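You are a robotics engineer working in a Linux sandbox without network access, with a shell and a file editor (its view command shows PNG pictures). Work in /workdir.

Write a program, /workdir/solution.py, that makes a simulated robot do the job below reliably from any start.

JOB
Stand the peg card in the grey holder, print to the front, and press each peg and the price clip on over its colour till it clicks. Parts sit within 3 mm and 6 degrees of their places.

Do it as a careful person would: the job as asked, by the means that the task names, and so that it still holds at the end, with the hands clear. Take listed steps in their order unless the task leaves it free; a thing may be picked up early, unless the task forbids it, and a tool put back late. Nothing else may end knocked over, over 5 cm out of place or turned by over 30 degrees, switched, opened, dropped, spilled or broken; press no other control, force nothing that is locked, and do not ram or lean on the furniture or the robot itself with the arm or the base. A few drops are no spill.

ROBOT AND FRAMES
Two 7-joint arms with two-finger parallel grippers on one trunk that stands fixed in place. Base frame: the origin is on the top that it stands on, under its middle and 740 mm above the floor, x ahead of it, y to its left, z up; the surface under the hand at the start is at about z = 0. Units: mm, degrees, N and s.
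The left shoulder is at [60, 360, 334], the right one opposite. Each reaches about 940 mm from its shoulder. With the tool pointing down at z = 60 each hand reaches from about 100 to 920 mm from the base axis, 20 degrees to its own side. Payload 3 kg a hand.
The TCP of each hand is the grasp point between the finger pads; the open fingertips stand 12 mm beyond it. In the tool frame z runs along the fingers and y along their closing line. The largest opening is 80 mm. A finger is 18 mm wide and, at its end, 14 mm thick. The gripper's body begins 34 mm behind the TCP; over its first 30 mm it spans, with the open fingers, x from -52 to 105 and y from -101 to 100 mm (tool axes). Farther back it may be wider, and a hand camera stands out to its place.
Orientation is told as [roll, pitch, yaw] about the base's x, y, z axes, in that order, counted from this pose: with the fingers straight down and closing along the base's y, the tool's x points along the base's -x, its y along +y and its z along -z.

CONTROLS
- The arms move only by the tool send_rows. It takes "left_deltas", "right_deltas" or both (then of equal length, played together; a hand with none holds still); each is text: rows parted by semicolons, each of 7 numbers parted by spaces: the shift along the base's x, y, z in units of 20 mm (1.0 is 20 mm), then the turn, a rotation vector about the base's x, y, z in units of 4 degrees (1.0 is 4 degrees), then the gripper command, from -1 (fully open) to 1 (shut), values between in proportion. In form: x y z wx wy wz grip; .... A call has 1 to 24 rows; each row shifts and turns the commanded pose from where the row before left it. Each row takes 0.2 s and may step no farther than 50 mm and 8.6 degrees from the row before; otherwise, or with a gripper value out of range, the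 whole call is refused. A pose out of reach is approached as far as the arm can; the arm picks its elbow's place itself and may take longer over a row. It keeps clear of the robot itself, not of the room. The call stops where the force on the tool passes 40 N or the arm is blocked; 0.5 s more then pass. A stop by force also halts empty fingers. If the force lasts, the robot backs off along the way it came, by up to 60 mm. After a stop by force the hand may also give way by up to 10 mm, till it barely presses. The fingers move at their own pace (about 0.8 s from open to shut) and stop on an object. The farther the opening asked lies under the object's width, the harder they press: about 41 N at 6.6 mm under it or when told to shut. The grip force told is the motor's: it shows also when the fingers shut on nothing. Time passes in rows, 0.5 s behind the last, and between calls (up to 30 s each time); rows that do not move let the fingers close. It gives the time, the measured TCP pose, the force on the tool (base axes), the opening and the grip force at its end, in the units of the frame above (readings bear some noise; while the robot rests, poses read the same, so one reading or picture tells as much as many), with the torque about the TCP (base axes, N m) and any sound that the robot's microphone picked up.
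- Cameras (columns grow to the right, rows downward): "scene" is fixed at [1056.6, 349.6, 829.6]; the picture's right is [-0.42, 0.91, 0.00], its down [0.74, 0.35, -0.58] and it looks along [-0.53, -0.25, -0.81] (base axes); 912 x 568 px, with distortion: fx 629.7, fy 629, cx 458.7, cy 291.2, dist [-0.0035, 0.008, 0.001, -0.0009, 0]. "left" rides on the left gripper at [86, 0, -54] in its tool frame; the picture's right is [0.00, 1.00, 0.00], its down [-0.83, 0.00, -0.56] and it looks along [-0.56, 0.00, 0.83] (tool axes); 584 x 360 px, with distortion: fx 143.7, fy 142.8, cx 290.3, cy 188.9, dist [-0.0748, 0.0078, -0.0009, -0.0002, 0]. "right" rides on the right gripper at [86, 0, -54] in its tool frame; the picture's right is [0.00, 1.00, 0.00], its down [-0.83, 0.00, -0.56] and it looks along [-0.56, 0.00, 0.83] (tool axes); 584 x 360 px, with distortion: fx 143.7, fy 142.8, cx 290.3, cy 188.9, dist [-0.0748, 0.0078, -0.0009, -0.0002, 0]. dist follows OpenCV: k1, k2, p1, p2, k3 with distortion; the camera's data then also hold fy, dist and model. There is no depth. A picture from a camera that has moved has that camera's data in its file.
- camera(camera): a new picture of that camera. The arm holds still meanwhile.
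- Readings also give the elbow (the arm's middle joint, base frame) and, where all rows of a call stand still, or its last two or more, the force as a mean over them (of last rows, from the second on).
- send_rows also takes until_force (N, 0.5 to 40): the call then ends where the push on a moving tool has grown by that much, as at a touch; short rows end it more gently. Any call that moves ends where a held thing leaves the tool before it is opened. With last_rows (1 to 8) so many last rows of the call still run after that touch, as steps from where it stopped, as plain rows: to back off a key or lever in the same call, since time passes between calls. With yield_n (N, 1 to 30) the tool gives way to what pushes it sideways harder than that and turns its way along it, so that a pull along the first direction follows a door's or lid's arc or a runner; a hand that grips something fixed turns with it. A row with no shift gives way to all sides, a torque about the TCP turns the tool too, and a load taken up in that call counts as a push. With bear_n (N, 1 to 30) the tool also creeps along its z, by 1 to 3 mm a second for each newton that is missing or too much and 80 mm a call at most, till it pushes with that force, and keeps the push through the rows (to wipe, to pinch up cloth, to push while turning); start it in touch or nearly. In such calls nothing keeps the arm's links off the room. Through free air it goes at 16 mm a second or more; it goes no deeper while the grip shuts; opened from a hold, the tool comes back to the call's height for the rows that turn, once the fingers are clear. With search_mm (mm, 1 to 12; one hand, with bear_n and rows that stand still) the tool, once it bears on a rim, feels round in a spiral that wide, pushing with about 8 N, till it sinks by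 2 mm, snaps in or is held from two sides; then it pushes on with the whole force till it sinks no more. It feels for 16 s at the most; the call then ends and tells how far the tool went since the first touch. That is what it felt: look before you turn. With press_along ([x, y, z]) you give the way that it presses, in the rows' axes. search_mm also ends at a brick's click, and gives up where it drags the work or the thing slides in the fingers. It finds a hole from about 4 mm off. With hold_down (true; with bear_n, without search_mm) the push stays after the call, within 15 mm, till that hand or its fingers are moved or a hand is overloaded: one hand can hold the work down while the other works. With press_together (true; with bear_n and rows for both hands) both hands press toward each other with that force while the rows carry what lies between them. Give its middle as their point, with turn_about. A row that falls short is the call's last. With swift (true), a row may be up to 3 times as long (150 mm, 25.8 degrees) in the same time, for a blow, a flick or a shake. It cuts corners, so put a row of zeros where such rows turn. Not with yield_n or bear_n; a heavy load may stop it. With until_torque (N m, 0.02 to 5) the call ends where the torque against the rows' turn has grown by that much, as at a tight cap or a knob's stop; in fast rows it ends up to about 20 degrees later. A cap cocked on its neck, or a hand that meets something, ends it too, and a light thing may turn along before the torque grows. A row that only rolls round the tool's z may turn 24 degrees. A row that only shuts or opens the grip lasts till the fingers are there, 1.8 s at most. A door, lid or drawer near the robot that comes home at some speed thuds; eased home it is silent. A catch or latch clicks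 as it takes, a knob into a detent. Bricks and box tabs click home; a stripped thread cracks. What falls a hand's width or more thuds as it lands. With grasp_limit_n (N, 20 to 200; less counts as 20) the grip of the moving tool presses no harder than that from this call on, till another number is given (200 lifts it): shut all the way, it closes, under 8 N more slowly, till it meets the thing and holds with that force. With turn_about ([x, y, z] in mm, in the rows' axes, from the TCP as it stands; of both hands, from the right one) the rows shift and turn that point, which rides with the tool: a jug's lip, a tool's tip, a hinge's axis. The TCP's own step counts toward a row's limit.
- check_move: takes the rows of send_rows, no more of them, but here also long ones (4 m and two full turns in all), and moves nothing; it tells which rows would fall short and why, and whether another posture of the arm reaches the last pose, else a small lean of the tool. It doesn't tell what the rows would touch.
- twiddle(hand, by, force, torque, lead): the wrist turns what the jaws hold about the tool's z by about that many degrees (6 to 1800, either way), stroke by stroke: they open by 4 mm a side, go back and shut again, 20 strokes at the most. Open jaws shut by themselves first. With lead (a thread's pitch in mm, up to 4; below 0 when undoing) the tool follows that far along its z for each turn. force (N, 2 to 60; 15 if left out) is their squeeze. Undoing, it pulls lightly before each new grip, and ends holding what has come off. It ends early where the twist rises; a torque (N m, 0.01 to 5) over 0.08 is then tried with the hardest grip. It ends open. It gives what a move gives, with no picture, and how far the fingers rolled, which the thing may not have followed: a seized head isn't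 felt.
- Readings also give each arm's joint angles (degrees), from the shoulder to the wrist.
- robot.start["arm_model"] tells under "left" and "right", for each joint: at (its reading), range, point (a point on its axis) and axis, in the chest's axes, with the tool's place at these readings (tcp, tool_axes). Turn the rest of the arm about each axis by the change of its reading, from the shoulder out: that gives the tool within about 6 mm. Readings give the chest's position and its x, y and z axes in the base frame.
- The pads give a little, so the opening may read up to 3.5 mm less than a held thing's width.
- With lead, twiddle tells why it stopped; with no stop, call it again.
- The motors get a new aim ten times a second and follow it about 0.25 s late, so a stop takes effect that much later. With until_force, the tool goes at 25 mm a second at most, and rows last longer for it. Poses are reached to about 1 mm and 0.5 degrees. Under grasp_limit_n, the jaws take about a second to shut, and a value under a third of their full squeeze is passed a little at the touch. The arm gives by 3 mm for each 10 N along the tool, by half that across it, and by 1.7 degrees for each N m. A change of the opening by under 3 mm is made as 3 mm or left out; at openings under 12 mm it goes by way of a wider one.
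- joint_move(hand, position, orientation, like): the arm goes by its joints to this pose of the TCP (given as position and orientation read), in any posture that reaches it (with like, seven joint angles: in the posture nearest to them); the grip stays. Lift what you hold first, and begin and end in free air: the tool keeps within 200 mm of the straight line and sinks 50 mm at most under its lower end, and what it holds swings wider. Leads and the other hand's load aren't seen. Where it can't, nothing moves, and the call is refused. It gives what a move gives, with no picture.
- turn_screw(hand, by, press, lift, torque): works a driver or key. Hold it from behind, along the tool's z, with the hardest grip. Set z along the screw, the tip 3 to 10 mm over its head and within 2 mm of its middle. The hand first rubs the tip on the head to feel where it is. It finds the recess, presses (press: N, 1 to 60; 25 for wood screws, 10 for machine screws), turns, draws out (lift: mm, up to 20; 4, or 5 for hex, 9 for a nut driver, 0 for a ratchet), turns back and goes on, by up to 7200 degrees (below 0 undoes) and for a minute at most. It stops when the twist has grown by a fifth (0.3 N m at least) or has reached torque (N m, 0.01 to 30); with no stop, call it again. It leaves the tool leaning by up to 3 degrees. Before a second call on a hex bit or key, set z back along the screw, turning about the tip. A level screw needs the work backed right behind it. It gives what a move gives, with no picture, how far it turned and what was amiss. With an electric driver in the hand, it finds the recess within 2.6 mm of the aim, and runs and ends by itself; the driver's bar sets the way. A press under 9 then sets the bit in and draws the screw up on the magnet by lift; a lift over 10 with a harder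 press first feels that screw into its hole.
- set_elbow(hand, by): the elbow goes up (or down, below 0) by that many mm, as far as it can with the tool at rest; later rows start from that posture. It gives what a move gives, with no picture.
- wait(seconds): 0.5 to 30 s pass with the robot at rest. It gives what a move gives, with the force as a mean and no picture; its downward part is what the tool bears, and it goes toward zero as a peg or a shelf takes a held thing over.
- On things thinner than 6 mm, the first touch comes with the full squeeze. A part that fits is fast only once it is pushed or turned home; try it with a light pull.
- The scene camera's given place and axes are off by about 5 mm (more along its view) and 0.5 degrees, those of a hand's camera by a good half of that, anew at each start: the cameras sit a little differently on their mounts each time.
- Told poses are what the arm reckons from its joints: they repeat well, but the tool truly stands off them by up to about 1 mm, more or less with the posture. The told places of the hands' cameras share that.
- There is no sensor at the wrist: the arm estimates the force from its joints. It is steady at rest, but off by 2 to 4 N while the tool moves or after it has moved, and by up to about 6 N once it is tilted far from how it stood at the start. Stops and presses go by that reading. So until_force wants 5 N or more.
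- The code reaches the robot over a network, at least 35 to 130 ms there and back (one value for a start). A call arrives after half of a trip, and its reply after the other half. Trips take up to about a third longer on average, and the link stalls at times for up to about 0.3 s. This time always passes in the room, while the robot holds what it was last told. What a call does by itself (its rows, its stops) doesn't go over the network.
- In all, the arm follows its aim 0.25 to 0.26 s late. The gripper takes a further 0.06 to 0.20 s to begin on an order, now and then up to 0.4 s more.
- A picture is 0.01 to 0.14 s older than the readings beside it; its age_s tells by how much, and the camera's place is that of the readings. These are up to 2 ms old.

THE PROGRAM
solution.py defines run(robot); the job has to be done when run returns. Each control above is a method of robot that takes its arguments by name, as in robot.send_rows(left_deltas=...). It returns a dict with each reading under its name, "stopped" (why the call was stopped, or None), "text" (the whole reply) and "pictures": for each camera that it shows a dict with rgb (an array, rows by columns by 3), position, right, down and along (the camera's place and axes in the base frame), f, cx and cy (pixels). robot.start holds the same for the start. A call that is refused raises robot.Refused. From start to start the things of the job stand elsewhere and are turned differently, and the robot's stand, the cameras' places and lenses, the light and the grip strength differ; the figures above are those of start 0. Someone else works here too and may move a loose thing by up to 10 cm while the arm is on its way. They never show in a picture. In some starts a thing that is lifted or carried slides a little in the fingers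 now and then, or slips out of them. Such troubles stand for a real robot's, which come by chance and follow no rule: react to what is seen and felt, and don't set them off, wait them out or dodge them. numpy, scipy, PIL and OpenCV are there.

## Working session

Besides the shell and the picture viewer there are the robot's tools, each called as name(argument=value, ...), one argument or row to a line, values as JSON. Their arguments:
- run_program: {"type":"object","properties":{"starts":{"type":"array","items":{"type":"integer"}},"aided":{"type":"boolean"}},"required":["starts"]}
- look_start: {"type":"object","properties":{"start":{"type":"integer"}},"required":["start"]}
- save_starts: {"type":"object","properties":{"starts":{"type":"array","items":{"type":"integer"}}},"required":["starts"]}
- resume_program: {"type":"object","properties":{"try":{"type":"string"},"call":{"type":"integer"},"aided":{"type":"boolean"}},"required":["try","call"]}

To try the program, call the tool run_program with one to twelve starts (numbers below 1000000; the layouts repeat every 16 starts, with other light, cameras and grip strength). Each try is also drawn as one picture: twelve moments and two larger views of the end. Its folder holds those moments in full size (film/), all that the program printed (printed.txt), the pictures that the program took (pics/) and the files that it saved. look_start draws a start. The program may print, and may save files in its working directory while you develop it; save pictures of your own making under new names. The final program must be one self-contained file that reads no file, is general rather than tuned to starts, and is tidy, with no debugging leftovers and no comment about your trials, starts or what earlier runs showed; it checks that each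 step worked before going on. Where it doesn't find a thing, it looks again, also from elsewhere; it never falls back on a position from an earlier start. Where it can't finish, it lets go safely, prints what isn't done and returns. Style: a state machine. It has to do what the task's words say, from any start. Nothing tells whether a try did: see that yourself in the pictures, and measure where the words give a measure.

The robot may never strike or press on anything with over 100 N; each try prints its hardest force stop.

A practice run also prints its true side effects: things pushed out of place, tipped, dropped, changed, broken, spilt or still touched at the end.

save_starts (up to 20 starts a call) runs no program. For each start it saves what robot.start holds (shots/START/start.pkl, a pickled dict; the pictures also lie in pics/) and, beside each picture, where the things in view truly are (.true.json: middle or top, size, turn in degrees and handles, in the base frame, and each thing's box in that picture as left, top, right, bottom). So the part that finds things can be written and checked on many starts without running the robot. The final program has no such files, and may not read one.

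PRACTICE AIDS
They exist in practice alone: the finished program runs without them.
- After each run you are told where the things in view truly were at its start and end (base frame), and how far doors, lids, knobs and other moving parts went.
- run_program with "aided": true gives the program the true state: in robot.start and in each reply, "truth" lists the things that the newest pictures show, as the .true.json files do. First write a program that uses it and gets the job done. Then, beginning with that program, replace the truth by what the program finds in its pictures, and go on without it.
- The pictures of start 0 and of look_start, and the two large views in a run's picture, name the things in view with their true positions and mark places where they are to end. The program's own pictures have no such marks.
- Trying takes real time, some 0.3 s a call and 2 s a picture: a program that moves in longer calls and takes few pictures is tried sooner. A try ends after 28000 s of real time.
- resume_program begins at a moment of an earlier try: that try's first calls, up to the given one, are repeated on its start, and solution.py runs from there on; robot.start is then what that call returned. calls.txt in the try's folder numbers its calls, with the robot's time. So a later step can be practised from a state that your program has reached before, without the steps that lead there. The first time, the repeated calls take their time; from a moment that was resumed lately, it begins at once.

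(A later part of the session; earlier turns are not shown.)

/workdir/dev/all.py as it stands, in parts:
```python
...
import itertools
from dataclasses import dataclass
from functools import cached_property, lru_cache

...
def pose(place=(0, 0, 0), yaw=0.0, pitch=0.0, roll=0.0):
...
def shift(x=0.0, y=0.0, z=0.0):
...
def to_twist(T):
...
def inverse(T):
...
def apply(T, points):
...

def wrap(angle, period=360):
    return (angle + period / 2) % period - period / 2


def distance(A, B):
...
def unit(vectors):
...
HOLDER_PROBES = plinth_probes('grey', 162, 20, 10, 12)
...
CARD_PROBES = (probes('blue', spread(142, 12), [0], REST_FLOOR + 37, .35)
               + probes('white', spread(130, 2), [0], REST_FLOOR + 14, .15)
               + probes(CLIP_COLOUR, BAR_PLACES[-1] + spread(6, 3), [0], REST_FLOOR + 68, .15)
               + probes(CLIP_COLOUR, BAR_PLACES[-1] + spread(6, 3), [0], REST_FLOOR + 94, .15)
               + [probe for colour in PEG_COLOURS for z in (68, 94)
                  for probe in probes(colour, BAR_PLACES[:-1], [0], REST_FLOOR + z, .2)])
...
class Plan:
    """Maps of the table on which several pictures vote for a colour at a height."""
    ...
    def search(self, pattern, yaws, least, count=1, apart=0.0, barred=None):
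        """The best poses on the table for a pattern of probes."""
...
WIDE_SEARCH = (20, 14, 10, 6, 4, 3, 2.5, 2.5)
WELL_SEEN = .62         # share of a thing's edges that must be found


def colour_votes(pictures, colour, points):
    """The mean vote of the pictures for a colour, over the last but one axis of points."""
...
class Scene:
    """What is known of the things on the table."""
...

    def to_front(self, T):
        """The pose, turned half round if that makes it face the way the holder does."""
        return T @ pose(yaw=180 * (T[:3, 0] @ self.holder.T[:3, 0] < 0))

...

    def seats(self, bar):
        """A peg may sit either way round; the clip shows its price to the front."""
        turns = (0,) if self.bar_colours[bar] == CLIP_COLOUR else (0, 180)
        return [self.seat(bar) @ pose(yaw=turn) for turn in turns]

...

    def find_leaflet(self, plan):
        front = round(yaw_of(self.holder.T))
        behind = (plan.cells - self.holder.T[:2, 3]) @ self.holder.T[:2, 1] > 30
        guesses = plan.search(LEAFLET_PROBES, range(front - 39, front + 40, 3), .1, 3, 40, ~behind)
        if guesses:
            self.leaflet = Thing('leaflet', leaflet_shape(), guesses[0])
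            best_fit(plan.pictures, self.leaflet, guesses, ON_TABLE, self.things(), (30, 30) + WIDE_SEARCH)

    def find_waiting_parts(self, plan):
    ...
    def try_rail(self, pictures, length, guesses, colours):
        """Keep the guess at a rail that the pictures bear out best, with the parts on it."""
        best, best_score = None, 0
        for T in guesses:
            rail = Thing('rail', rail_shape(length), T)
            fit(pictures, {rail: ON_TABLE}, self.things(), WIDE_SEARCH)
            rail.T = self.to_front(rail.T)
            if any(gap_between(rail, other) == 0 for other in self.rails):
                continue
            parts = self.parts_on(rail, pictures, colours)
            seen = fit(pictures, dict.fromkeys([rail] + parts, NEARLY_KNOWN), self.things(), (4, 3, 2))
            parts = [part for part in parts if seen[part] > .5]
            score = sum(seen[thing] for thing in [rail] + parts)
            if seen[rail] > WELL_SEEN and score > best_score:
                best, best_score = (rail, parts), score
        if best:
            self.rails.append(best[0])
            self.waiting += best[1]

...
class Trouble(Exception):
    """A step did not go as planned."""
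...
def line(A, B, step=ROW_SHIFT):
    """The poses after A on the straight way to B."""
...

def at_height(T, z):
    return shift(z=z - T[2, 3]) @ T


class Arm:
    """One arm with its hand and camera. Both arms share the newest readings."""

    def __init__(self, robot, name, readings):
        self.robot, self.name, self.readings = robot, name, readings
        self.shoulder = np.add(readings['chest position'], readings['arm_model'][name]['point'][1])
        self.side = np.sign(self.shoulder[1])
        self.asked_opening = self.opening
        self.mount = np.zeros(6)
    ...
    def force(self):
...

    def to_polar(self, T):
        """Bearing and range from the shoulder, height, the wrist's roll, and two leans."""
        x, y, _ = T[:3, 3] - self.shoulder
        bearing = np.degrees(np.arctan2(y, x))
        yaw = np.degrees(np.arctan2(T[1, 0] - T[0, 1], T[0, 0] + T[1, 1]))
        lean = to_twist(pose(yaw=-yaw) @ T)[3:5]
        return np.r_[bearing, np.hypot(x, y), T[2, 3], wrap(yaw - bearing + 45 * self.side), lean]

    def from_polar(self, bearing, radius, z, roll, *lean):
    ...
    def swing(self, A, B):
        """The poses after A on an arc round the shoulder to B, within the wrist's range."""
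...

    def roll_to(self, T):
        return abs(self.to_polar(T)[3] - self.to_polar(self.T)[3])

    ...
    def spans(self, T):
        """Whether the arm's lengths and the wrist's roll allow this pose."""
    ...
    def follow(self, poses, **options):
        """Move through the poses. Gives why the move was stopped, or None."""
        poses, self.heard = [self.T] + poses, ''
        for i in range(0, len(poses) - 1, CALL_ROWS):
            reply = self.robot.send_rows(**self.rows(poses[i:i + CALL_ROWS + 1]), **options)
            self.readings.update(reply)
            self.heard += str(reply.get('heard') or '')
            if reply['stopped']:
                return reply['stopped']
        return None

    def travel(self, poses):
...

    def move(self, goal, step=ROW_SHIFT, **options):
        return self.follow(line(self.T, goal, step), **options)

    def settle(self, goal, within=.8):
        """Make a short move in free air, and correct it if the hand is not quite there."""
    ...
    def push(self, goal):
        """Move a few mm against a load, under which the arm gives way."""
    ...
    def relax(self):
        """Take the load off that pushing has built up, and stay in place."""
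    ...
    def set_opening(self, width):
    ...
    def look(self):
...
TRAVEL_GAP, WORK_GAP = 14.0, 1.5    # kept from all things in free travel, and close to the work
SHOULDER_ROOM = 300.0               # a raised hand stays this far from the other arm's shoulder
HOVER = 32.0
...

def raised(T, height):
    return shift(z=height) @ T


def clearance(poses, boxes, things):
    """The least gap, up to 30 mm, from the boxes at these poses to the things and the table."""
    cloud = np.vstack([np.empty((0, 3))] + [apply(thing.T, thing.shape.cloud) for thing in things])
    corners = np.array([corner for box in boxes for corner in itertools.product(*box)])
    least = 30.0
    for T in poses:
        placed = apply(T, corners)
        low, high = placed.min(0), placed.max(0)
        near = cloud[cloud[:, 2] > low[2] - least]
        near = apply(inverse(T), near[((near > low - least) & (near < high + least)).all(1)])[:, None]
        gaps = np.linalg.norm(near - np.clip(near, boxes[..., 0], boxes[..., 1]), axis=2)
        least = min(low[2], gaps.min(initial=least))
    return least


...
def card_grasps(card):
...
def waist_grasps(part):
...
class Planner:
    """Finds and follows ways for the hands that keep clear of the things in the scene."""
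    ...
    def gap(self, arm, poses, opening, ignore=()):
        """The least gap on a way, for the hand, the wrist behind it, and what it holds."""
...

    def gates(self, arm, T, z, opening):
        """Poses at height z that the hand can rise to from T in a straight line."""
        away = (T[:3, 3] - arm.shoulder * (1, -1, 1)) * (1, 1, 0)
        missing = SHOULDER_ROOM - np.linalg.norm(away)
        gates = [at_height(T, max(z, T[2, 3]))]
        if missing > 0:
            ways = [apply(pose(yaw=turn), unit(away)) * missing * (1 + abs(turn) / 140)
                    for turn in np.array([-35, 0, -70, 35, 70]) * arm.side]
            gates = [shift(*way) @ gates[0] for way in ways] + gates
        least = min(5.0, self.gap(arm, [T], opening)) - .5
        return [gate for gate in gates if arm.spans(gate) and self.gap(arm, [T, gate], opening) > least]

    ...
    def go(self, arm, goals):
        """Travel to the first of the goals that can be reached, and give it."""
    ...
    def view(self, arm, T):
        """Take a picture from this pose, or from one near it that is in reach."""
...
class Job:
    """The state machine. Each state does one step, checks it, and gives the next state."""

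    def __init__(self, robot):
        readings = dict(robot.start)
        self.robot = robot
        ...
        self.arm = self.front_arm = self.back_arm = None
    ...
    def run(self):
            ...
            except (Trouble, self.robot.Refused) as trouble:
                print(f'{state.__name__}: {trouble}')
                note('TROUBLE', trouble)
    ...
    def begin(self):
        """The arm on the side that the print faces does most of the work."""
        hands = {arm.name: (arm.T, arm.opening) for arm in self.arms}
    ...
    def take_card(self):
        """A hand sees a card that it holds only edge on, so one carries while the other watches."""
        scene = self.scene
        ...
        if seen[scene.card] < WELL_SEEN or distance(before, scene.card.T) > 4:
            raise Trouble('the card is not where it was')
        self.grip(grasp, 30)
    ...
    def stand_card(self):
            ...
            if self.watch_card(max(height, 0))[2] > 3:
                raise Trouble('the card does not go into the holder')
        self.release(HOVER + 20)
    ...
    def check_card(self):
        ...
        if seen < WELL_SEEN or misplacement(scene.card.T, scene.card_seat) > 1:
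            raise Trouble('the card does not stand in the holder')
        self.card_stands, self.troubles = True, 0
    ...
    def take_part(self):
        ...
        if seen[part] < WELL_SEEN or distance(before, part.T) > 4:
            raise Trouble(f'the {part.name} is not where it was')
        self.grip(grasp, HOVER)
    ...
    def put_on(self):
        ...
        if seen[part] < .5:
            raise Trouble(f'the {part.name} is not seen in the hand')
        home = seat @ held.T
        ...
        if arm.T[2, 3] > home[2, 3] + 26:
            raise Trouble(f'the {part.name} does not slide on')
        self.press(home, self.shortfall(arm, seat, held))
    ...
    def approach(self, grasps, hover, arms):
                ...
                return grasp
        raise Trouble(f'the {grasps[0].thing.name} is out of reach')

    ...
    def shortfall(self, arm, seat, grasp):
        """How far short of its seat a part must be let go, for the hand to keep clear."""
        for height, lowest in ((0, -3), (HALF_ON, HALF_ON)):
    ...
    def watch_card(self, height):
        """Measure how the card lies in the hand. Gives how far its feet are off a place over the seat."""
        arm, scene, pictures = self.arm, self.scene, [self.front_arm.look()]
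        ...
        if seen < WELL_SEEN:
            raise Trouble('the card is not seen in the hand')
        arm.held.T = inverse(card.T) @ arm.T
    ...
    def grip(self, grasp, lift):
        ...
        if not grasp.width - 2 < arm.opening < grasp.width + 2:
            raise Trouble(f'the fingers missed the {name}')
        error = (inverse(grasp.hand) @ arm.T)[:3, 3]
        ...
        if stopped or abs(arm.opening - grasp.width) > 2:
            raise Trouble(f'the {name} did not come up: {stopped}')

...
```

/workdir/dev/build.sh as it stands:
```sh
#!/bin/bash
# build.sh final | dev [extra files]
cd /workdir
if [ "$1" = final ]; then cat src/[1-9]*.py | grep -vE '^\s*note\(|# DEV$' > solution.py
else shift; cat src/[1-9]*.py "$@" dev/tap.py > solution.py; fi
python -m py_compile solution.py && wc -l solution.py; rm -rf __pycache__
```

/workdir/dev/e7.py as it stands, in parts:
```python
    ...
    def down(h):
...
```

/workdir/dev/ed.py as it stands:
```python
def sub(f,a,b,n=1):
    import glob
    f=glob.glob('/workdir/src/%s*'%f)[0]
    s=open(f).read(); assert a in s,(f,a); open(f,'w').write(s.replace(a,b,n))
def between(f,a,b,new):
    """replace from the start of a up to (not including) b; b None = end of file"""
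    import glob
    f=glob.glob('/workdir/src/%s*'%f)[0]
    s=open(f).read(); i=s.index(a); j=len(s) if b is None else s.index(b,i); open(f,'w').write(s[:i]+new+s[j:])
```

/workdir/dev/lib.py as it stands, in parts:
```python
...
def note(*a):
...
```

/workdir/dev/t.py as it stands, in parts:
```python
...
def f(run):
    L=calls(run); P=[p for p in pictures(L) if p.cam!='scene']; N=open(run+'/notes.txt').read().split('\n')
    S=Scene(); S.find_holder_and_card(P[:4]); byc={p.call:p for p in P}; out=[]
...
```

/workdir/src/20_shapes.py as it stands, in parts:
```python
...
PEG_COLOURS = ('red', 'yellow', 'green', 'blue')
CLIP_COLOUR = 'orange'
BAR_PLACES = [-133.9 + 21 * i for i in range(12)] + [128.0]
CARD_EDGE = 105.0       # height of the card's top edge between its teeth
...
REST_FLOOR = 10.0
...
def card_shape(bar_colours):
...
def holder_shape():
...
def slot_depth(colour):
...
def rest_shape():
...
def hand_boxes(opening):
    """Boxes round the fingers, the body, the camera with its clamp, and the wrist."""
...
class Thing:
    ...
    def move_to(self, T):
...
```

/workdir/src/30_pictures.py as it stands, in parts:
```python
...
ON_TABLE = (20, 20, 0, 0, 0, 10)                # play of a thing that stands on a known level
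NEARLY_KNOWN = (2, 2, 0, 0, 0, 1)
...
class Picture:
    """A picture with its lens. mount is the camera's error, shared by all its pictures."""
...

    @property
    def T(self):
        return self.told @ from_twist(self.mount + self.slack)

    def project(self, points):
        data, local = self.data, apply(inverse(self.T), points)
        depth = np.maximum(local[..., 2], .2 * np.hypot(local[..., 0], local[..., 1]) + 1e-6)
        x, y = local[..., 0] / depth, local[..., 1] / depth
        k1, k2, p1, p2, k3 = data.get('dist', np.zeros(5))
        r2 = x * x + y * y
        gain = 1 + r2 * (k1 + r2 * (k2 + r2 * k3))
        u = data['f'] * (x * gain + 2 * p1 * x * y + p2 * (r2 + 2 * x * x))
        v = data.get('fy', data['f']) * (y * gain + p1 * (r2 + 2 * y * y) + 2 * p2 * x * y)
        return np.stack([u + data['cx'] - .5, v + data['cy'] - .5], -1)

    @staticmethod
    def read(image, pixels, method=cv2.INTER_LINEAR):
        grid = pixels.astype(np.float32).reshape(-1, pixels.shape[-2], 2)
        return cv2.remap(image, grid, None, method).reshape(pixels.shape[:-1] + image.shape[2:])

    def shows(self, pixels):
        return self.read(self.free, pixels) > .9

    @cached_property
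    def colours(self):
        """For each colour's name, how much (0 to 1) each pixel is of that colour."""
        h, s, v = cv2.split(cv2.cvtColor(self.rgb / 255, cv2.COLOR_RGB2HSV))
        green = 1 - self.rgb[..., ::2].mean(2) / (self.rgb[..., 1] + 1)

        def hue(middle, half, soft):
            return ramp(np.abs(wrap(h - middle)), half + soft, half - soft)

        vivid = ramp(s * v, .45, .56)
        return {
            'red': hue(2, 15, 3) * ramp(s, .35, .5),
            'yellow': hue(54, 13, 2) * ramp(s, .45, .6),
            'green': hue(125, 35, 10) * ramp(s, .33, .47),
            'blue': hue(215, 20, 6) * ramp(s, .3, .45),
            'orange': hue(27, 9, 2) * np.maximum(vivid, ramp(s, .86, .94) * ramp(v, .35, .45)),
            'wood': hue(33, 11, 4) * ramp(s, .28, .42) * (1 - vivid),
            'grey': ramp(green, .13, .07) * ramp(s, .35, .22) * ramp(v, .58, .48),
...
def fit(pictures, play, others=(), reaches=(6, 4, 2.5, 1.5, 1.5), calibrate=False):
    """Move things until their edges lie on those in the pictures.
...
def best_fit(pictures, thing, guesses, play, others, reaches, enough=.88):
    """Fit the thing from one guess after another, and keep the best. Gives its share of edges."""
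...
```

```bash
cd /workdir/dev && python - <<'E'
from ed import *
between('45','    def seats(self, bar):','    def find_leaflet','''    @property
    def upright_card(self):
        """The card can lean and slide a little in the holder. This is its pose without the lean."""
        return self.card_seat @ shift((inverse(self.card_seat) @ self.card.T)[0, 3])

    def seat(self, bar, like=None):
        """The place of a part on the card; with like, the way round that is nearer to that pose."""
        T = self.card.T @ shift(BAR_PLACES[bar], 0, CARD_EDGE - slot_depth(self.bar_colours[bar]))
        return T if like is None else facing_like(T, like)

    def seats(self, bar):
        """A peg may sit either way round; the clip shows its price to the front."""
        turns = (0,) if self.bar_colours[bar] == CLIP_COLOUR else (0, 180)
        return [self.seat(bar) @ pose(yaw=turn) for turn in turns]

    def survey(self, pictures, card_stands):
        """Find all things in pictures that one hand took from several places."""
        if card_stands:
            if self.place_standing_card(pictures) < PARTLY_SEEN:
                raise Trouble('the card is not seen in the holder')
            fit(pictures, {self.card: STANDING}, self.things(), WIDE_SEARCH[2:], calibrate=True)
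        else:
            self.find_holder_and_card(pictures)
        plan = Plan(pictures)
        self.find_leaflet(plan)
        self.find_waiting_parts(plan)
        plain = [self.card, *self.rails, *self.waiting] + [self.holder] * (not self.card_in_holder)
        fit(pictures, dict.fromkeys(plain, NEARLY_KNOWN), self.things(), (2, 2), calibrate=True)

    @property
    def card_in_holder(self):
        return distance(self.card.T, self.card_seat) < 12

    def find_holder_and_card(self, pictures):
        plan = Plan(pictures)
        holders = plan.search(HOLDER_PROBES, range(-90, 90, 3), .35)
        cards = plan.search(CARD_PROBES, range(0, 360, 3), .2)
        if not ((holders or self.holder) and cards):
            raise Trouble('the holder or the card is not in sight')
        holder, T = self.holder or Thing('holder', holder_shape(), holders[0]), cards[0] @ shift(z=REST_FLOOR)
        for _ in range(2):
            bars = apply(T, [[(x, -1.5, z) for z in (65, 80, 95)] for x in BAR_PLACES[:-1]])
            votes = np.array([colour_votes(pictures, colour, bars) for colour in PEG_COLOURS])
            colours = [PEG_COLOURS[i] for i in votes.argmax(0)] + [CLIP_COLOUR]
            card = Thing('card', card_shape(colours), T)
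            unknown = [card] if self.holder else [card, holder]
            seen = fit(pictures, dict.fromkeys(unknown, ON_TABLE), [holder], WIDE_SEARCH, calibrate=True)
            T = card.T
        if min(seen.values()) < WELL_SEEN:
            raise Trouble('the holder or the card is not seen clearly')
        self.holder, self.card, self.bar_colours = holder, card, colours
        holder.T, card.riders = facing_like(holder.T, T), self.mounted.values()
        if not (self.rest and self.card_in_holder):
            self.rest = Thing('card rest', rest_shape(), T @ shift(z=-REST_FLOOR))

    def place_standing_card(self, pictures, play=STANDING):
        """Gives the share of the card, with the parts on it, that is seen standing in the holder."""
        guesses = [self.card.T] + [self.upright_card @ pose(roll=lean) for lean in (0, 3, -3)]
        return best_fit(pictures, self.card, guesses, play, self.things(), (8, 5, 3, 2, 2), .8)

    def place_mounted_part(self, pictures, bar):
        """Gives the share of a part that is seen on the card, at or near its seat."""
        part = self.mounted[bar]
        crotch = shift(z=slot_depth(part.colour))
        guesses = [part.T] + [self.seat(bar, part.T) @ crotch @ pose((x, 0, z), 0, tilt) @ inverse(crotch)
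                              for x in (0, 6, -6) for tilt in (0, 10, -10) for z in (0, 8, 16)]
        return best_fit(pictures, part, guesses, (4, .5, 4, .5, 5, .5), self.things(), (5, 4, 3, 2, 2), .78)

''')
sub('45','''WELL_SEEN = .62         # share of a thing's edges that must be found
''','''WELL_SEEN, PARTLY_SEEN = .62, .3        # shares of a thing's edges that are found
STANDING = (2, 1, .5, 3, .1, .3)        # play of the card in the holder
LEANING = (.3, .2, 0, 3, 0, .15)
''')
between('45','    def to_front','    @property\n    def card_seat','')
sub('45','rail.T = self.to_front(rail.T)','rail.T = facing_like(rail.T, self.holder.T)')
sub('10','''def wrap(''','''def facing_like(T, other):
    """The pose, turned half round if that makes it face the way the other does."""
    return T @ pose(yaw=180 * (T[:3, 0] @ other[:3, 0] < 0))


def raised(T, height):
    return shift(z=height) @ T


def at_height(T, z):
    return raised(T, z - T[2, 3])


def wrap(''')
between('50','def at_height','class Arm','')
between('60','def raised','def clearance','')
sub('50','''    def move(self, goal, step''','''    def reposture(self, goal, joints):
        """Go by the joints, high above the table, which also untwists the arm."""
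        orientation = Rotation.from_matrix(goal[:3, :3]).as_euler('xyz', degrees=True)
        try:
            self.readings.update(self.robot.joint_move(
                hand=self.name, position=goal[:3, 3].tolist(), orientation=orientation.tolist(), like=joints))
        except self.robot.Refused:
            self.travel(self.swing(self.T, goal))

    def move(self, goal, step''')
sub('50','''    def to_polar(self, T):''','''    @property
    def holds(self):
        return self.held is not None and abs(self.opening - self.held.width) < 2.5

    @property
    def calibrated(self):
        return self.mount.any()

    def to_polar(self, T):''')
sub('50','''            self.heard += str(reply.get('heard') or '')
''','''            self.heard += str(reply.get('heard') or '')
            if self.held:
                self.held.thing.T = self.T @ inverse(self.held.T)
''')
sub('60','''    def gates(self, arm, T, z, opening):
        """Poses at height z that the hand can rise to from T in a straight line."""
        away = (T[:3, 3] - arm.shoulder * (1, -1, 1)) * (1, 1, 0)
''','''    def gates(self, arm, T, z, opening):
        """Poses at height z that the hand can rise to from T in a straight line."""
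        away = arm.from_other_shoulder(T)
''')
sub('50','''    def roll_to(self, T):''','''    def from_other_shoulder(self, T):
        return (T[:3, 3] - self.shoulder * (1, -1, 1)) * (1, 1, 0)

    def roll_to(self, T):''')
E
cat > ../src/70_job.py <<'E'
# ---------------------------------------------------------------- the job

SURVEY_VIEWS = ((280, 150, 0), (400, 190, 90), (620, 150, 90), (730, 130, 180))     # ahead, to the front, yaw
SURVEY_HEIGHT = 310.0
LOW_PARK = (400, 470, [-30, 0, 127, 0, 83, 0])      # range, height, and the joints after the first
HIGH_PARK = (380, 720, [-10, 0, 72, 0, 118, 0])
PLACE_ERROR, TURN_ERROR, LEAN_ERROR = 2.5, 4.5, 1.3
HARDEST_PRESS = 33.0
HALF_ON = 11.0          # this far short of its seat a part already stays upright
MOST_TROUBLES = 8       # in a row, with no step done between them
MOST_TRIES, MOST_REGRIPS = 5, 3


def misplacement(thing, place):
    """How far the middle of a thing is off its place, as a share of what is accepted."""
    middle = shift(*thing.shape.bounds.mean(1))
    twist = to_twist(inverse(place @ middle) @ thing.T @ middle)
    return max(np.linalg.norm(twist[:3]) / PLACE_ERROR, np.linalg.norm(twist[3:]) / TURN_ERROR)


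class Job:
    """The state machine. Each state does one step, checks it, and gives the next state."""

    def __init__(self, robot):
        readings = dict(robot.start)
        self.robot = robot
        self.arms = [Arm(robot, name, readings) for name in ('left', 'right')]
        self.arm = self.front_arm = self.back_arm = None
        self.scene = Scene()
        self.planner = Planner(self.scene)
        self.card_stands = False
        self.bar = None                 # the colour bar that is being served
        self.clicked = set()
        self.troubles = 0
        self.tries, self.regrips = Counter(), Counter()
        self.tried_grasps = []

    def run(self):
        state = self.begin
        while state:
            note('STATE', state.__name__, self.bar)
            try:
                state = state()
            except (Trouble, self.robot.Refused) as trouble:
                print(f'{state.__name__}: {trouble}')
                note('TROUBLE', trouble)
                self.troubles += 1
                self.tries[self.bar] += 1
                state = self.recover if self.troubles <= MOST_TROUBLES else self.finish

    # ------------------------------------------------------------ states

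    def begin(self):
        """The arm on the side that the print faces does most of the work."""
        hands = {arm.name: (arm.T, arm.opening) for arm in self.arms}
        pictures = [Picture(data, np.zeros(6), *hands.get(name, ()))
                    for name, data in self.robot.start['pictures'].items()]
        cards = Plan(pictures).search(CARD_PROBES, range(0, 360, 4), -1)
        self.front_arm, self.back_arm = sorted(self.arms, key=lambda arm: arm.side * cards[0][1, 1])
        self.arm = self.front_arm
        for arm in self.arms:
            if arm.T[2, 3] < SURVEY_HEIGHT:
                arm.move(at_height(arm.T, SURVEY_HEIGHT))
        return self.survey

    def survey(self):
        scene, side = self.scene, self.front_arm.side
        self.work_with(self.arm if self.card_stands else self.front_arm)
        places = [pose((x + 15 * self.troubles, side * y, SURVEY_HEIGHT), -side * yaw) for x, y, yaw in SURVEY_VIEWS]
        scene.survey([self.planner.view(self.arm, T) for T in places], self.card_stands)
        note('survey', self.arm.mount, [(p.name, p.T[:2, 3].round(1).tolist()) for p in scene.things()])
        if self.card_stands:
            return self.take_part
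        return self.check_card if scene.card_in_holder else self.take_card

    def take_card(self):
        """A hand sees a card that it holds only edge on, so one carries while the other watches."""
        scene, before = self.scene, self.scene.card.T
        self.planner.go(self.front_arm, [scene.holder.T @ pose((x, -205, 230), 90, -25) for x in (0, 50, -50)])
        self.arm = self.back_arm
        grasp = self.approach(card_grasps(scene.card), HOVER + 20)
        seen = fit([self.front_arm.look()], dict.fromkeys((scene.card, scene.holder), NEARLY_KNOWN),
                   scene.things(), (3, 2, 2))
        note('rest', *seen.values(), to_twist(inverse(before) @ scene.card.T))
        if seen[scene.card] < WELL_SEEN or distance(before, scene.card.T) > 4:
            raise Trouble('the card is not where it was')
        self.grip(grasp, 30)
        return self.stand_card

    def stand_card(self):
        arm, seat = self.arm, self.scene.card_seat
        self.planner.go(arm, [raised(seat @ arm.held.T, 45)])
        for _ in range(5):
            if (self.watch_card(30) < (.6, 1.5, 3)).all():
                break
            arm.move(raised(seat @ arm.held.T, 30), 8)
        for height in (12, -1.5):
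            arm.move(raised(seat @ arm.held.T, height), 3, until_force=7)
            if self.watch_card(max(height, 0))[2] > 3:
                raise Trouble('the card does not go into the holder')
        self.release(HOVER + 20)
        return self.check_card

    def check_card(self):
        scene = self.scene
        self.work_with(self.front_arm)
        seen = scene.place_standing_card(self.front_views(-75, 75))
        note('card', seen, to_twist(inverse(scene.card_seat) @ scene.card.T))
        if seen < WELL_SEEN or distance(scene.card.T, scene.card_seat) > 4:
            raise Trouble('the card does not stand in the holder')
        self.card_stands, self.troubles = True, 0
        return self.take_part

    def take_part(self):
        scene = self.scene
        bare = [bar for bar in range(len(BAR_PLACES)) if bar not in scene.mounted and self.tries[bar] < MOST_TRIES]
        if not bare:
            return self.inspect
        for self.bar, arm, grasp in self.options(bare):
            self.park_other(arm, grasp.hand)
            if way := self.way_to(arm, grasp, HOVER):
                break
        else:
            self.bar = bare[0]
            raise Trouble(f'no {scene.bar_colours[self.bar]} part is in sight and in reach')
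        self.arm = arm
        if not arm.calibrated:
            return self.survey
        arm.asked_opening = grasp.opening
        arm.travel(way)
        part, before = grasp.thing, grasp.thing.T
        seen = fit([arm.look()], {part: (4, 4, 0, 0, 0, 1)}, scene.things())
        note('hover', part.name, round(seen[part], 2), to_twist(inverse(before) @ part.T), to_twist(grasp.T))
        if seen[part] < WELL_SEEN or distance(before, part.T) > 4:
            self.tried_grasps.append(grasp.hand)
            raise Trouble(f'the {part.name} is not where it was')
        self.grip(grasp, HOVER)
        return self.slide_on

    def slide_on(self):
        """Carry the part over its bar, line it up with the card as that leans, and lower it."""
        arm, scene, held = self.arm, self.scene, self.arm.held
        part, depth = held.thing, slot_depth(held.thing.colour)
        seats = sorted(scene.seats(self.bar),
                       key=lambda seat: 30 * self.shortfall(arm, seat, held) + arm.roll_to(seat @ held.T))
        self.planner.go(arm, [raised(seat @ held.T, depth + 25) for seat in seats])
        for _ in range(3):
            picture = arm.look()
            self.watch_part(picture)
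            seen = scene.place_standing_card([picture], LEANING)
            note('lean', round(seen, 2), to_twist(inverse(scene.card_seat) @ scene.card.T))
            if seen < PARTLY_SEEN:
                raise Trouble('the card is not seen under the hand')
            seat = scene.seat(self.bar, part.T)
            aside = np.linalg.norm((inverse(seat) @ part.T)[:2, 3])
            arm.settle(seat @ shift(z=depth + 13) @ held.T)
            if aside < 4:
                break
        arm.move(seat @ shift(z=depth - 14) @ held.T, 5, until_force=7)
        note('slid', (inverse(seat) @ part.T)[:3, 3] - (0, 0, depth))
        if part.T[2, 3] > seat[2, 3] + depth - 8 or not arm.holds:
            raise Trouble(f'the {part.name} does not slide on')
        return self.press_on

    def press_on(self):
        """Set the card upright by the part, and press that straight down."""
        arm, scene, held = self.arm, self.scene, self.arm.held
        part, height = held.thing, arm.T[2, 3]
        scene.card.move_to(scene.upright_card)
        seat = scene.seat(self.bar, part.T)
        arm.settle(at_height(seat @ held.T, height), 1.5)
        heard = self.press(seat @ held.T, min(self.shortfall(arm, seat, held), HALF_ON))
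        heard += self.release(HOVER + 18)
        if part in scene.waiting:
            scene.waiting.remove(part)
            scene.mounted[self.bar] = part
        if heard.rfind('snap') > heard.rfind('pop'):
            self.clicked.add(self.bar)
            self.troubles = 0
        elif 'pop' in heard:
            self.clicked.discard(self.bar)
        if self.bar in self.clicked:
            part.T = seat
        elif self.regrips[self.bar] < MOST_REGRIPS:
            return self.regrip
        return self.take_part

    def regrip(self):
        """Take a part that sits on the card anew, lower down and by its broad sides."""
        part = self.scene.mounted[self.bar]
        self.regrips[self.bar] += 1
        self.work_with(self.front_arm)
        self.check_parts(self.front_views(BAR_PLACES[self.bar] - 25, BAR_PLACES[self.bar] + 25), [self.bar])
        self.grip(self.approach(waist_grasps(part), HOVER + 18), 0)
        return self.press_on

    def inspect(self):
        scene = self.scene
        self.work_with(self.front_arm)
        self.check_parts(self.front_views(-90, 0, 90), list(scene.mounted))
        wrong = self.wrong_bars()
        if abs(to_twist(inverse(scene.card_seat) @ scene.card.T)[3]) > LEAN_ERROR:
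            wrong += sorted(scene.mounted, key=lambda bar: abs(BAR_PLACES[bar]))[:1]
        note('wrong', wrong, to_twist(inverse(scene.card_seat) @ scene.card.T))
        for self.bar in wrong:
            if self.regrips[self.bar] < MOST_REGRIPS:
                return self.regrip
        return self.finish

    def recover(self):
        arm, scene = self.arm, self.scene
        self.robot.camera(camera='scene')  # DEV
        if arm.holds and arm.held.thing not in scene.mounted.values():
            arm.move(raised(arm.T, 35), 15)
            return self.stand_card if arm.held.thing is scene.card else self.slide_on
        arm.held = None
        arm.set_opening(max(arm.opening, 28))
        if arm.T[2, 3] < SURVEY_HEIGHT:
            arm.move(raised(arm.T, 40), 15)
        return self.survey

    def finish(self):
        scene = self.scene
        for arm in self.arms:
            with suppress(Trouble, self.robot.Refused):
                self.park(arm)
        if not self.card_stands:
            print('Not done: the card does not stand in the holder, and no part is on it.')
        else:
            for bar, colour in enumerate(scene.bar_colours):
                if bar not in scene.mounted or bar in self.wrong_bars():
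                    print(f'Not done: no part sits clicked and straight over bar {bar + 1} ({colour}).')

    # ------------------------------------------------------------ steps that several states share

    def work_with(self, arm):
        self.arm = arm
        self.park_other(arm)

    def park_other(self, arm, target=None):
        other, = (each for each in self.arms if each is not arm)
        self.park(other, target)

    def park(self, arm, target=None):
        """Raise an arm out of the way. Its shoulder is slimmest toward where it points."""
        bearing, (radius, z, joints) = 0.0, HIGH_PARK if arm is self.front_arm else LOW_PARK
        if target is not None and arm.to_polar(target)[1] < SHOULDER_ROOM:
            bearing, (radius, z, joints) = float(arm.to_polar(target)[0]), HIGH_PARK
        goal = arm.from_polar(bearing, radius, z, 45 * arm.side, 0, 0)
        if distance(arm.T, goal) > 60:
            if arm.T[2, 3] < 380:
                now, _, _, roll, *_ = arm.to_polar(arm.T)
                self.planner.go(arm, [arm.from_polar(now * part, 450, 420, roll * .8, 0, 0) for part in (.7, 0)])
            arm.reposture(goal, [-bearing, *joints])

    def options(self, bars):
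        """Ways to fetch a part for one bar after another, the easiest first."""
        for bar in bars:
            ways = [(arm, grasp) for part in self.scene.waiting if part.colour == self.scene.bar_colours[bar]
                    for grasp in head_grasps(part) for arm in self.arms if arm.spans(grasp.hand)]
            for arm, grasp in sorted(ways, key=lambda way: self.effort(*way)):
                if self.has_room(arm, grasp, HOVER) and any(
                        self.shortfall(arm, seat, grasp) <= HALF_ON for seat in self.scene.seats(bar)):
                    yield bar, arm, grasp

    def effort(self, arm, grasp):
        failures = sum(np.abs(to_twist(inverse(T) @ grasp.hand)).max() < 5 for T in self.tried_grasps)
        return (grasp.cost + arm.roll_to(grasp.hand) / 60 + 25 * (arm is not self.arm)
                + 10 * (arm is not self.front_arm) + 60 * failures)

    def has_room(self, arm, grasp, hover):
        way = [raised(grasp.hand, hover), grasp.hand]
        return self.planner.gap(arm, way, grasp.opening, [grasp.thing]) > WORK_GAP + 1

    def way_to(self, arm, grasp, hover):
        """A way to over the grasp, if the hand can go down from there with some reach to spare."""
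        spare = shift(*-5 * unit(arm.from_other_shoulder(grasp.hand))) @ raised(grasp.hand, -3)
        return self.planner.way(arm, raised(grasp.hand, hover), max(grasp.opening, arm.opening), [grasp.hand, spare])

    def approach(self, grasps, hover):
        """Bring the hand over the best of the grasps, and give that."""
        arm = self.arm
        for grasp in sorted(grasps, key=lambda grasp: self.effort(arm, grasp)):
            if arm.spans(grasp.hand) and self.has_room(arm, grasp, hover) and (way := self.way_to(arm, grasp, hover)):
                arm.asked_opening = grasp.opening
                arm.travel(way)
                return grasp
        raise Trouble(f'the {grasps[0].thing.name} is out of reach')

    def shortfall(self, arm, seat, grasp):
        """How far short of its seat a part must be let go, for the hand to keep clear."""
        for height, lowest in ((0, -3), (HALF_ON, HALF_ON)):
            T = raised(seat @ grasp.T, lowest)
            if arm.spans(T) and clearance([T], hand_boxes(grasp.opening), self.scene.things(grasp.thing)) > WORK_GAP:
                return height
        return np.inf

    def watch_card(self, height):
        """Measure how the card lies in the hand. Gives how far its feet are off a place over the seat."""
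        arm, scene, card = self.arm, self.scene, self.scene.card
        guesses = [arm.T @ pose((x, 0, 0), 0, pitch) @ inverse(arm.held.T)
                   for pitch in (0, 7, -7, 14, -14) for x in (0, 10, -10)]
        seen = best_fit([self.front_arm.look()], card, guesses, (10, 1, 10, .3, 8, .5), scene.things(),
                        WIDE_SEARCH[1:], .8)
        if seen < WELL_SEEN or not arm.holds:
            raise Trouble('the card is not seen in the hand')
        arm.held.T = inverse(card.T) @ arm.T
        feet = np.array([(-150, 0, 0), (150, 0, 0)])
        miss = apply(inverse(raised(scene.card_seat, height)) @ card.T, feet) - feet
        note('watch', round(seen, 2), miss.ravel(), to_twist(arm.held.T))
        return np.abs(miss).max(0)

    def watch_part(self, picture):
        """Measure how the part lies in the hand. Its depth shows poorly, so it takes a clear slide to count."""
        arm, held, things = self.arm, self.arm.held, self.scene.things()
        part, expected = held.thing, arm.T @ inverse(held.T)
        sliding = np.abs(np.r_[held.T[:3, :3] @ (4, .5, 4), held.T[:3, :3] @ (0, 6, 0)])
        guesses = [arm.T @ pose((x, 0, z), 0, pitch) @ inverse(held.T)
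                   for pitch in (0, 12, -12) for x, z in ((0, 0), (-4, -4), (4, 4))]
        seen = best_fit([picture], part, guesses, sliding, things, (6, 4, 2.5, 1.5, 1.5))
        note('inhand', round(seen, 2), to_twist(inverse(expected @ held.T) @ part.T @ held.T), round(misplacement(part, expected), 2))
        if seen < .5 or not arm.holds:
            raise Trouble(f'the {part.name} is not seen in the hand')
        if misplacement(part, expected) < 1.2:
            part.T = expected
            fit([picture], {part: (.4, .4, .2, 0, 0, 0)}, things, (3, 2, 1.5))
        held.T = inverse(part.T) @ arm.T

    def check_parts(self, pictures, bars):
        scene = self.scene
        scene.place_standing_card(pictures)
        for bar in bars:
            seen = scene.place_mounted_part(pictures, bar)
            part = scene.mounted[bar]  # DEV
            note('final', bar, bar in self.clicked, round(seen, 2), to_twist(inverse(scene.seat(bar, part.T) @ shift(z=34)) @ part.T @ shift(z=34)))
            if seen < .5:
                self.clicked.discard(bar)
                raise Trouble(f'the {scene.mounted.pop(bar).name} is not on the card')

    def wrong_bars(self):
        return [bar for bar, part in self.scene.mounted.items()
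                if bar not in self.clicked or misplacement(part, self.scene.seat(bar, part.T)) > 1]

    def grip(self, grasp, lift):
        arm, name = self.arm, grasp.thing.name
        self.tried_grasps.append(grasp.hand)
        arm.settle(at_height(grasp.hand, arm.T[2, 3] - 8), 1.5)
        if arm.move(grasp.hand, 6, until_force=9) or distance(arm.T, grasp.hand) > 4:
            raise Trouble(f'the fingers do not get down to the {name}')
        arm.settle(grasp.hand, 1.2)
        arm.set_opening(0)
        error = (inverse(grasp.hand) @ arm.T)[:3, 3]
        arm.held = replace(grasp, T=grasp.T @ shift(error[0], 0, error[2]))
        if not arm.holds:
            raise Trouble(f'the fingers missed the {name}')
        stopped = lift and arm.move(raised(arm.T, lift), 10)
        if stopped or not arm.holds:
            raise Trouble(f'the {name} did not come up')

    def press(self, home, short):
        """Push down, step by step, till the part clicks or is that far short of home. Gives the sounds."""
        arm, heard = self.arm, ''
        for _ in range(25):
            height, spare = arm.T[2, 3] - home[2, 3], HARDEST_PRESS - arm.force[2]
            if height < (short + .7 if short else -3) or spare < 0:
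                break
            last = 'snap' in heard
            step = min(2 if last else 3.5, 1 + spare / 3)
            stopped = arm.push(raised(home, max(height - step, short - 1 if short else -5)))
            heard += arm.heard
            if stopped or last:
                break
        note('press', heard, round(arm.T[2, 3] - home[2, 3], 1), round(arm.force[2]))
        arm.relax()
        return heard + arm.heard

    def release(self, rise):
        """Let go and rise. Gives the sounds."""
        arm = self.arm
        opening, arm.held = arm.held.opening, None
        arm.set_opening(opening)
        heard = arm.heard
        arm.move(raised(arm.T, rise), 16)
        return heard + arm.heard

    def front_views(self, *places):
        return [self.planner.view(self.arm, self.scene.holder.T @ pose((x, -60, 200), 90)) for x in places]


def run(robot):
    Job(robot).run()
E
python - <<'E'
from ed import *
sub('10','from dataclasses import dataclass\n','from collections import Counter\nfrom contextlib import suppress\nfrom dataclasses import dataclass, replace\n')
sub('70','''        sliding = np.abs(np.r_[held.T[:3, :3] @ (4, .5, 4), held.T[:3, :3] @ (0, 6, 0)])
''','''        closing = np.abs(held.T[:3, 1]).round()
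        sliding = np.r_[4 - 3.5 * closing, 6 * closing]
''')
E
cat > rep.py <<'E'
"""rep.py RUNPREFIX : summary per try"""
import re,glob,sys,numpy as np
np.set_printoptions(suppress=True,precision=1,linewidth=200)
num=lambda l:np.array([float(v) for v in re.findall(r'-?\d+\.\d*',l)])
for run in sorted(glob.glob('/workdir/runs/%s*'%sys.argv[1]),key=lambda r:int(r.split('start')[1])):
    N=open(run+'/notes.txt').read().split('\n'); G=lambda k:[l for l in N if l.startswith(k)]
    F=np.array([num(l) for l in G('final')][-13:]); s=int(run.split('start')[1])
    print(run[14:],'L%d'%(s%16),'calls',len(G('  #')),'surv',len(G('survey')),'regrip',len(G('STATE regrip')),'clicked',sum('True' in l for l in G('final')[-13:]),
      ('sup %.2f worst %s'%(F[:,0].min(),np.abs(F[:,1:]).max(0))) if len(F) else '','leansup',min([num(l)[0] for l in G('lean')]+[1]),[(l.split(']')[0][7:],float(num(l)[-3])) for l in G('wrong')])
    for i,l in enumerate(N):
        c=lambda:([m for m in N[:i+1] if m.startswith('  #')] or ['#0'])[-1].split()[0]
        if l.startswith(('TROUBLE','Traceback','REFUSED')): print('    ',c(),l[:170])
        if l.startswith('  #') and re.search(r' (thud|pop)',l): print('    ',c(),re.search(r' (thud|pop)',l)[1])
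        if l.startswith('inhand'):
            v=num(l)
            if v[-1]>1.2 or v[0]<.8: print('    ',c(),l[:150])
E
./build.sh dev
```

```text
1451 solution.py
```

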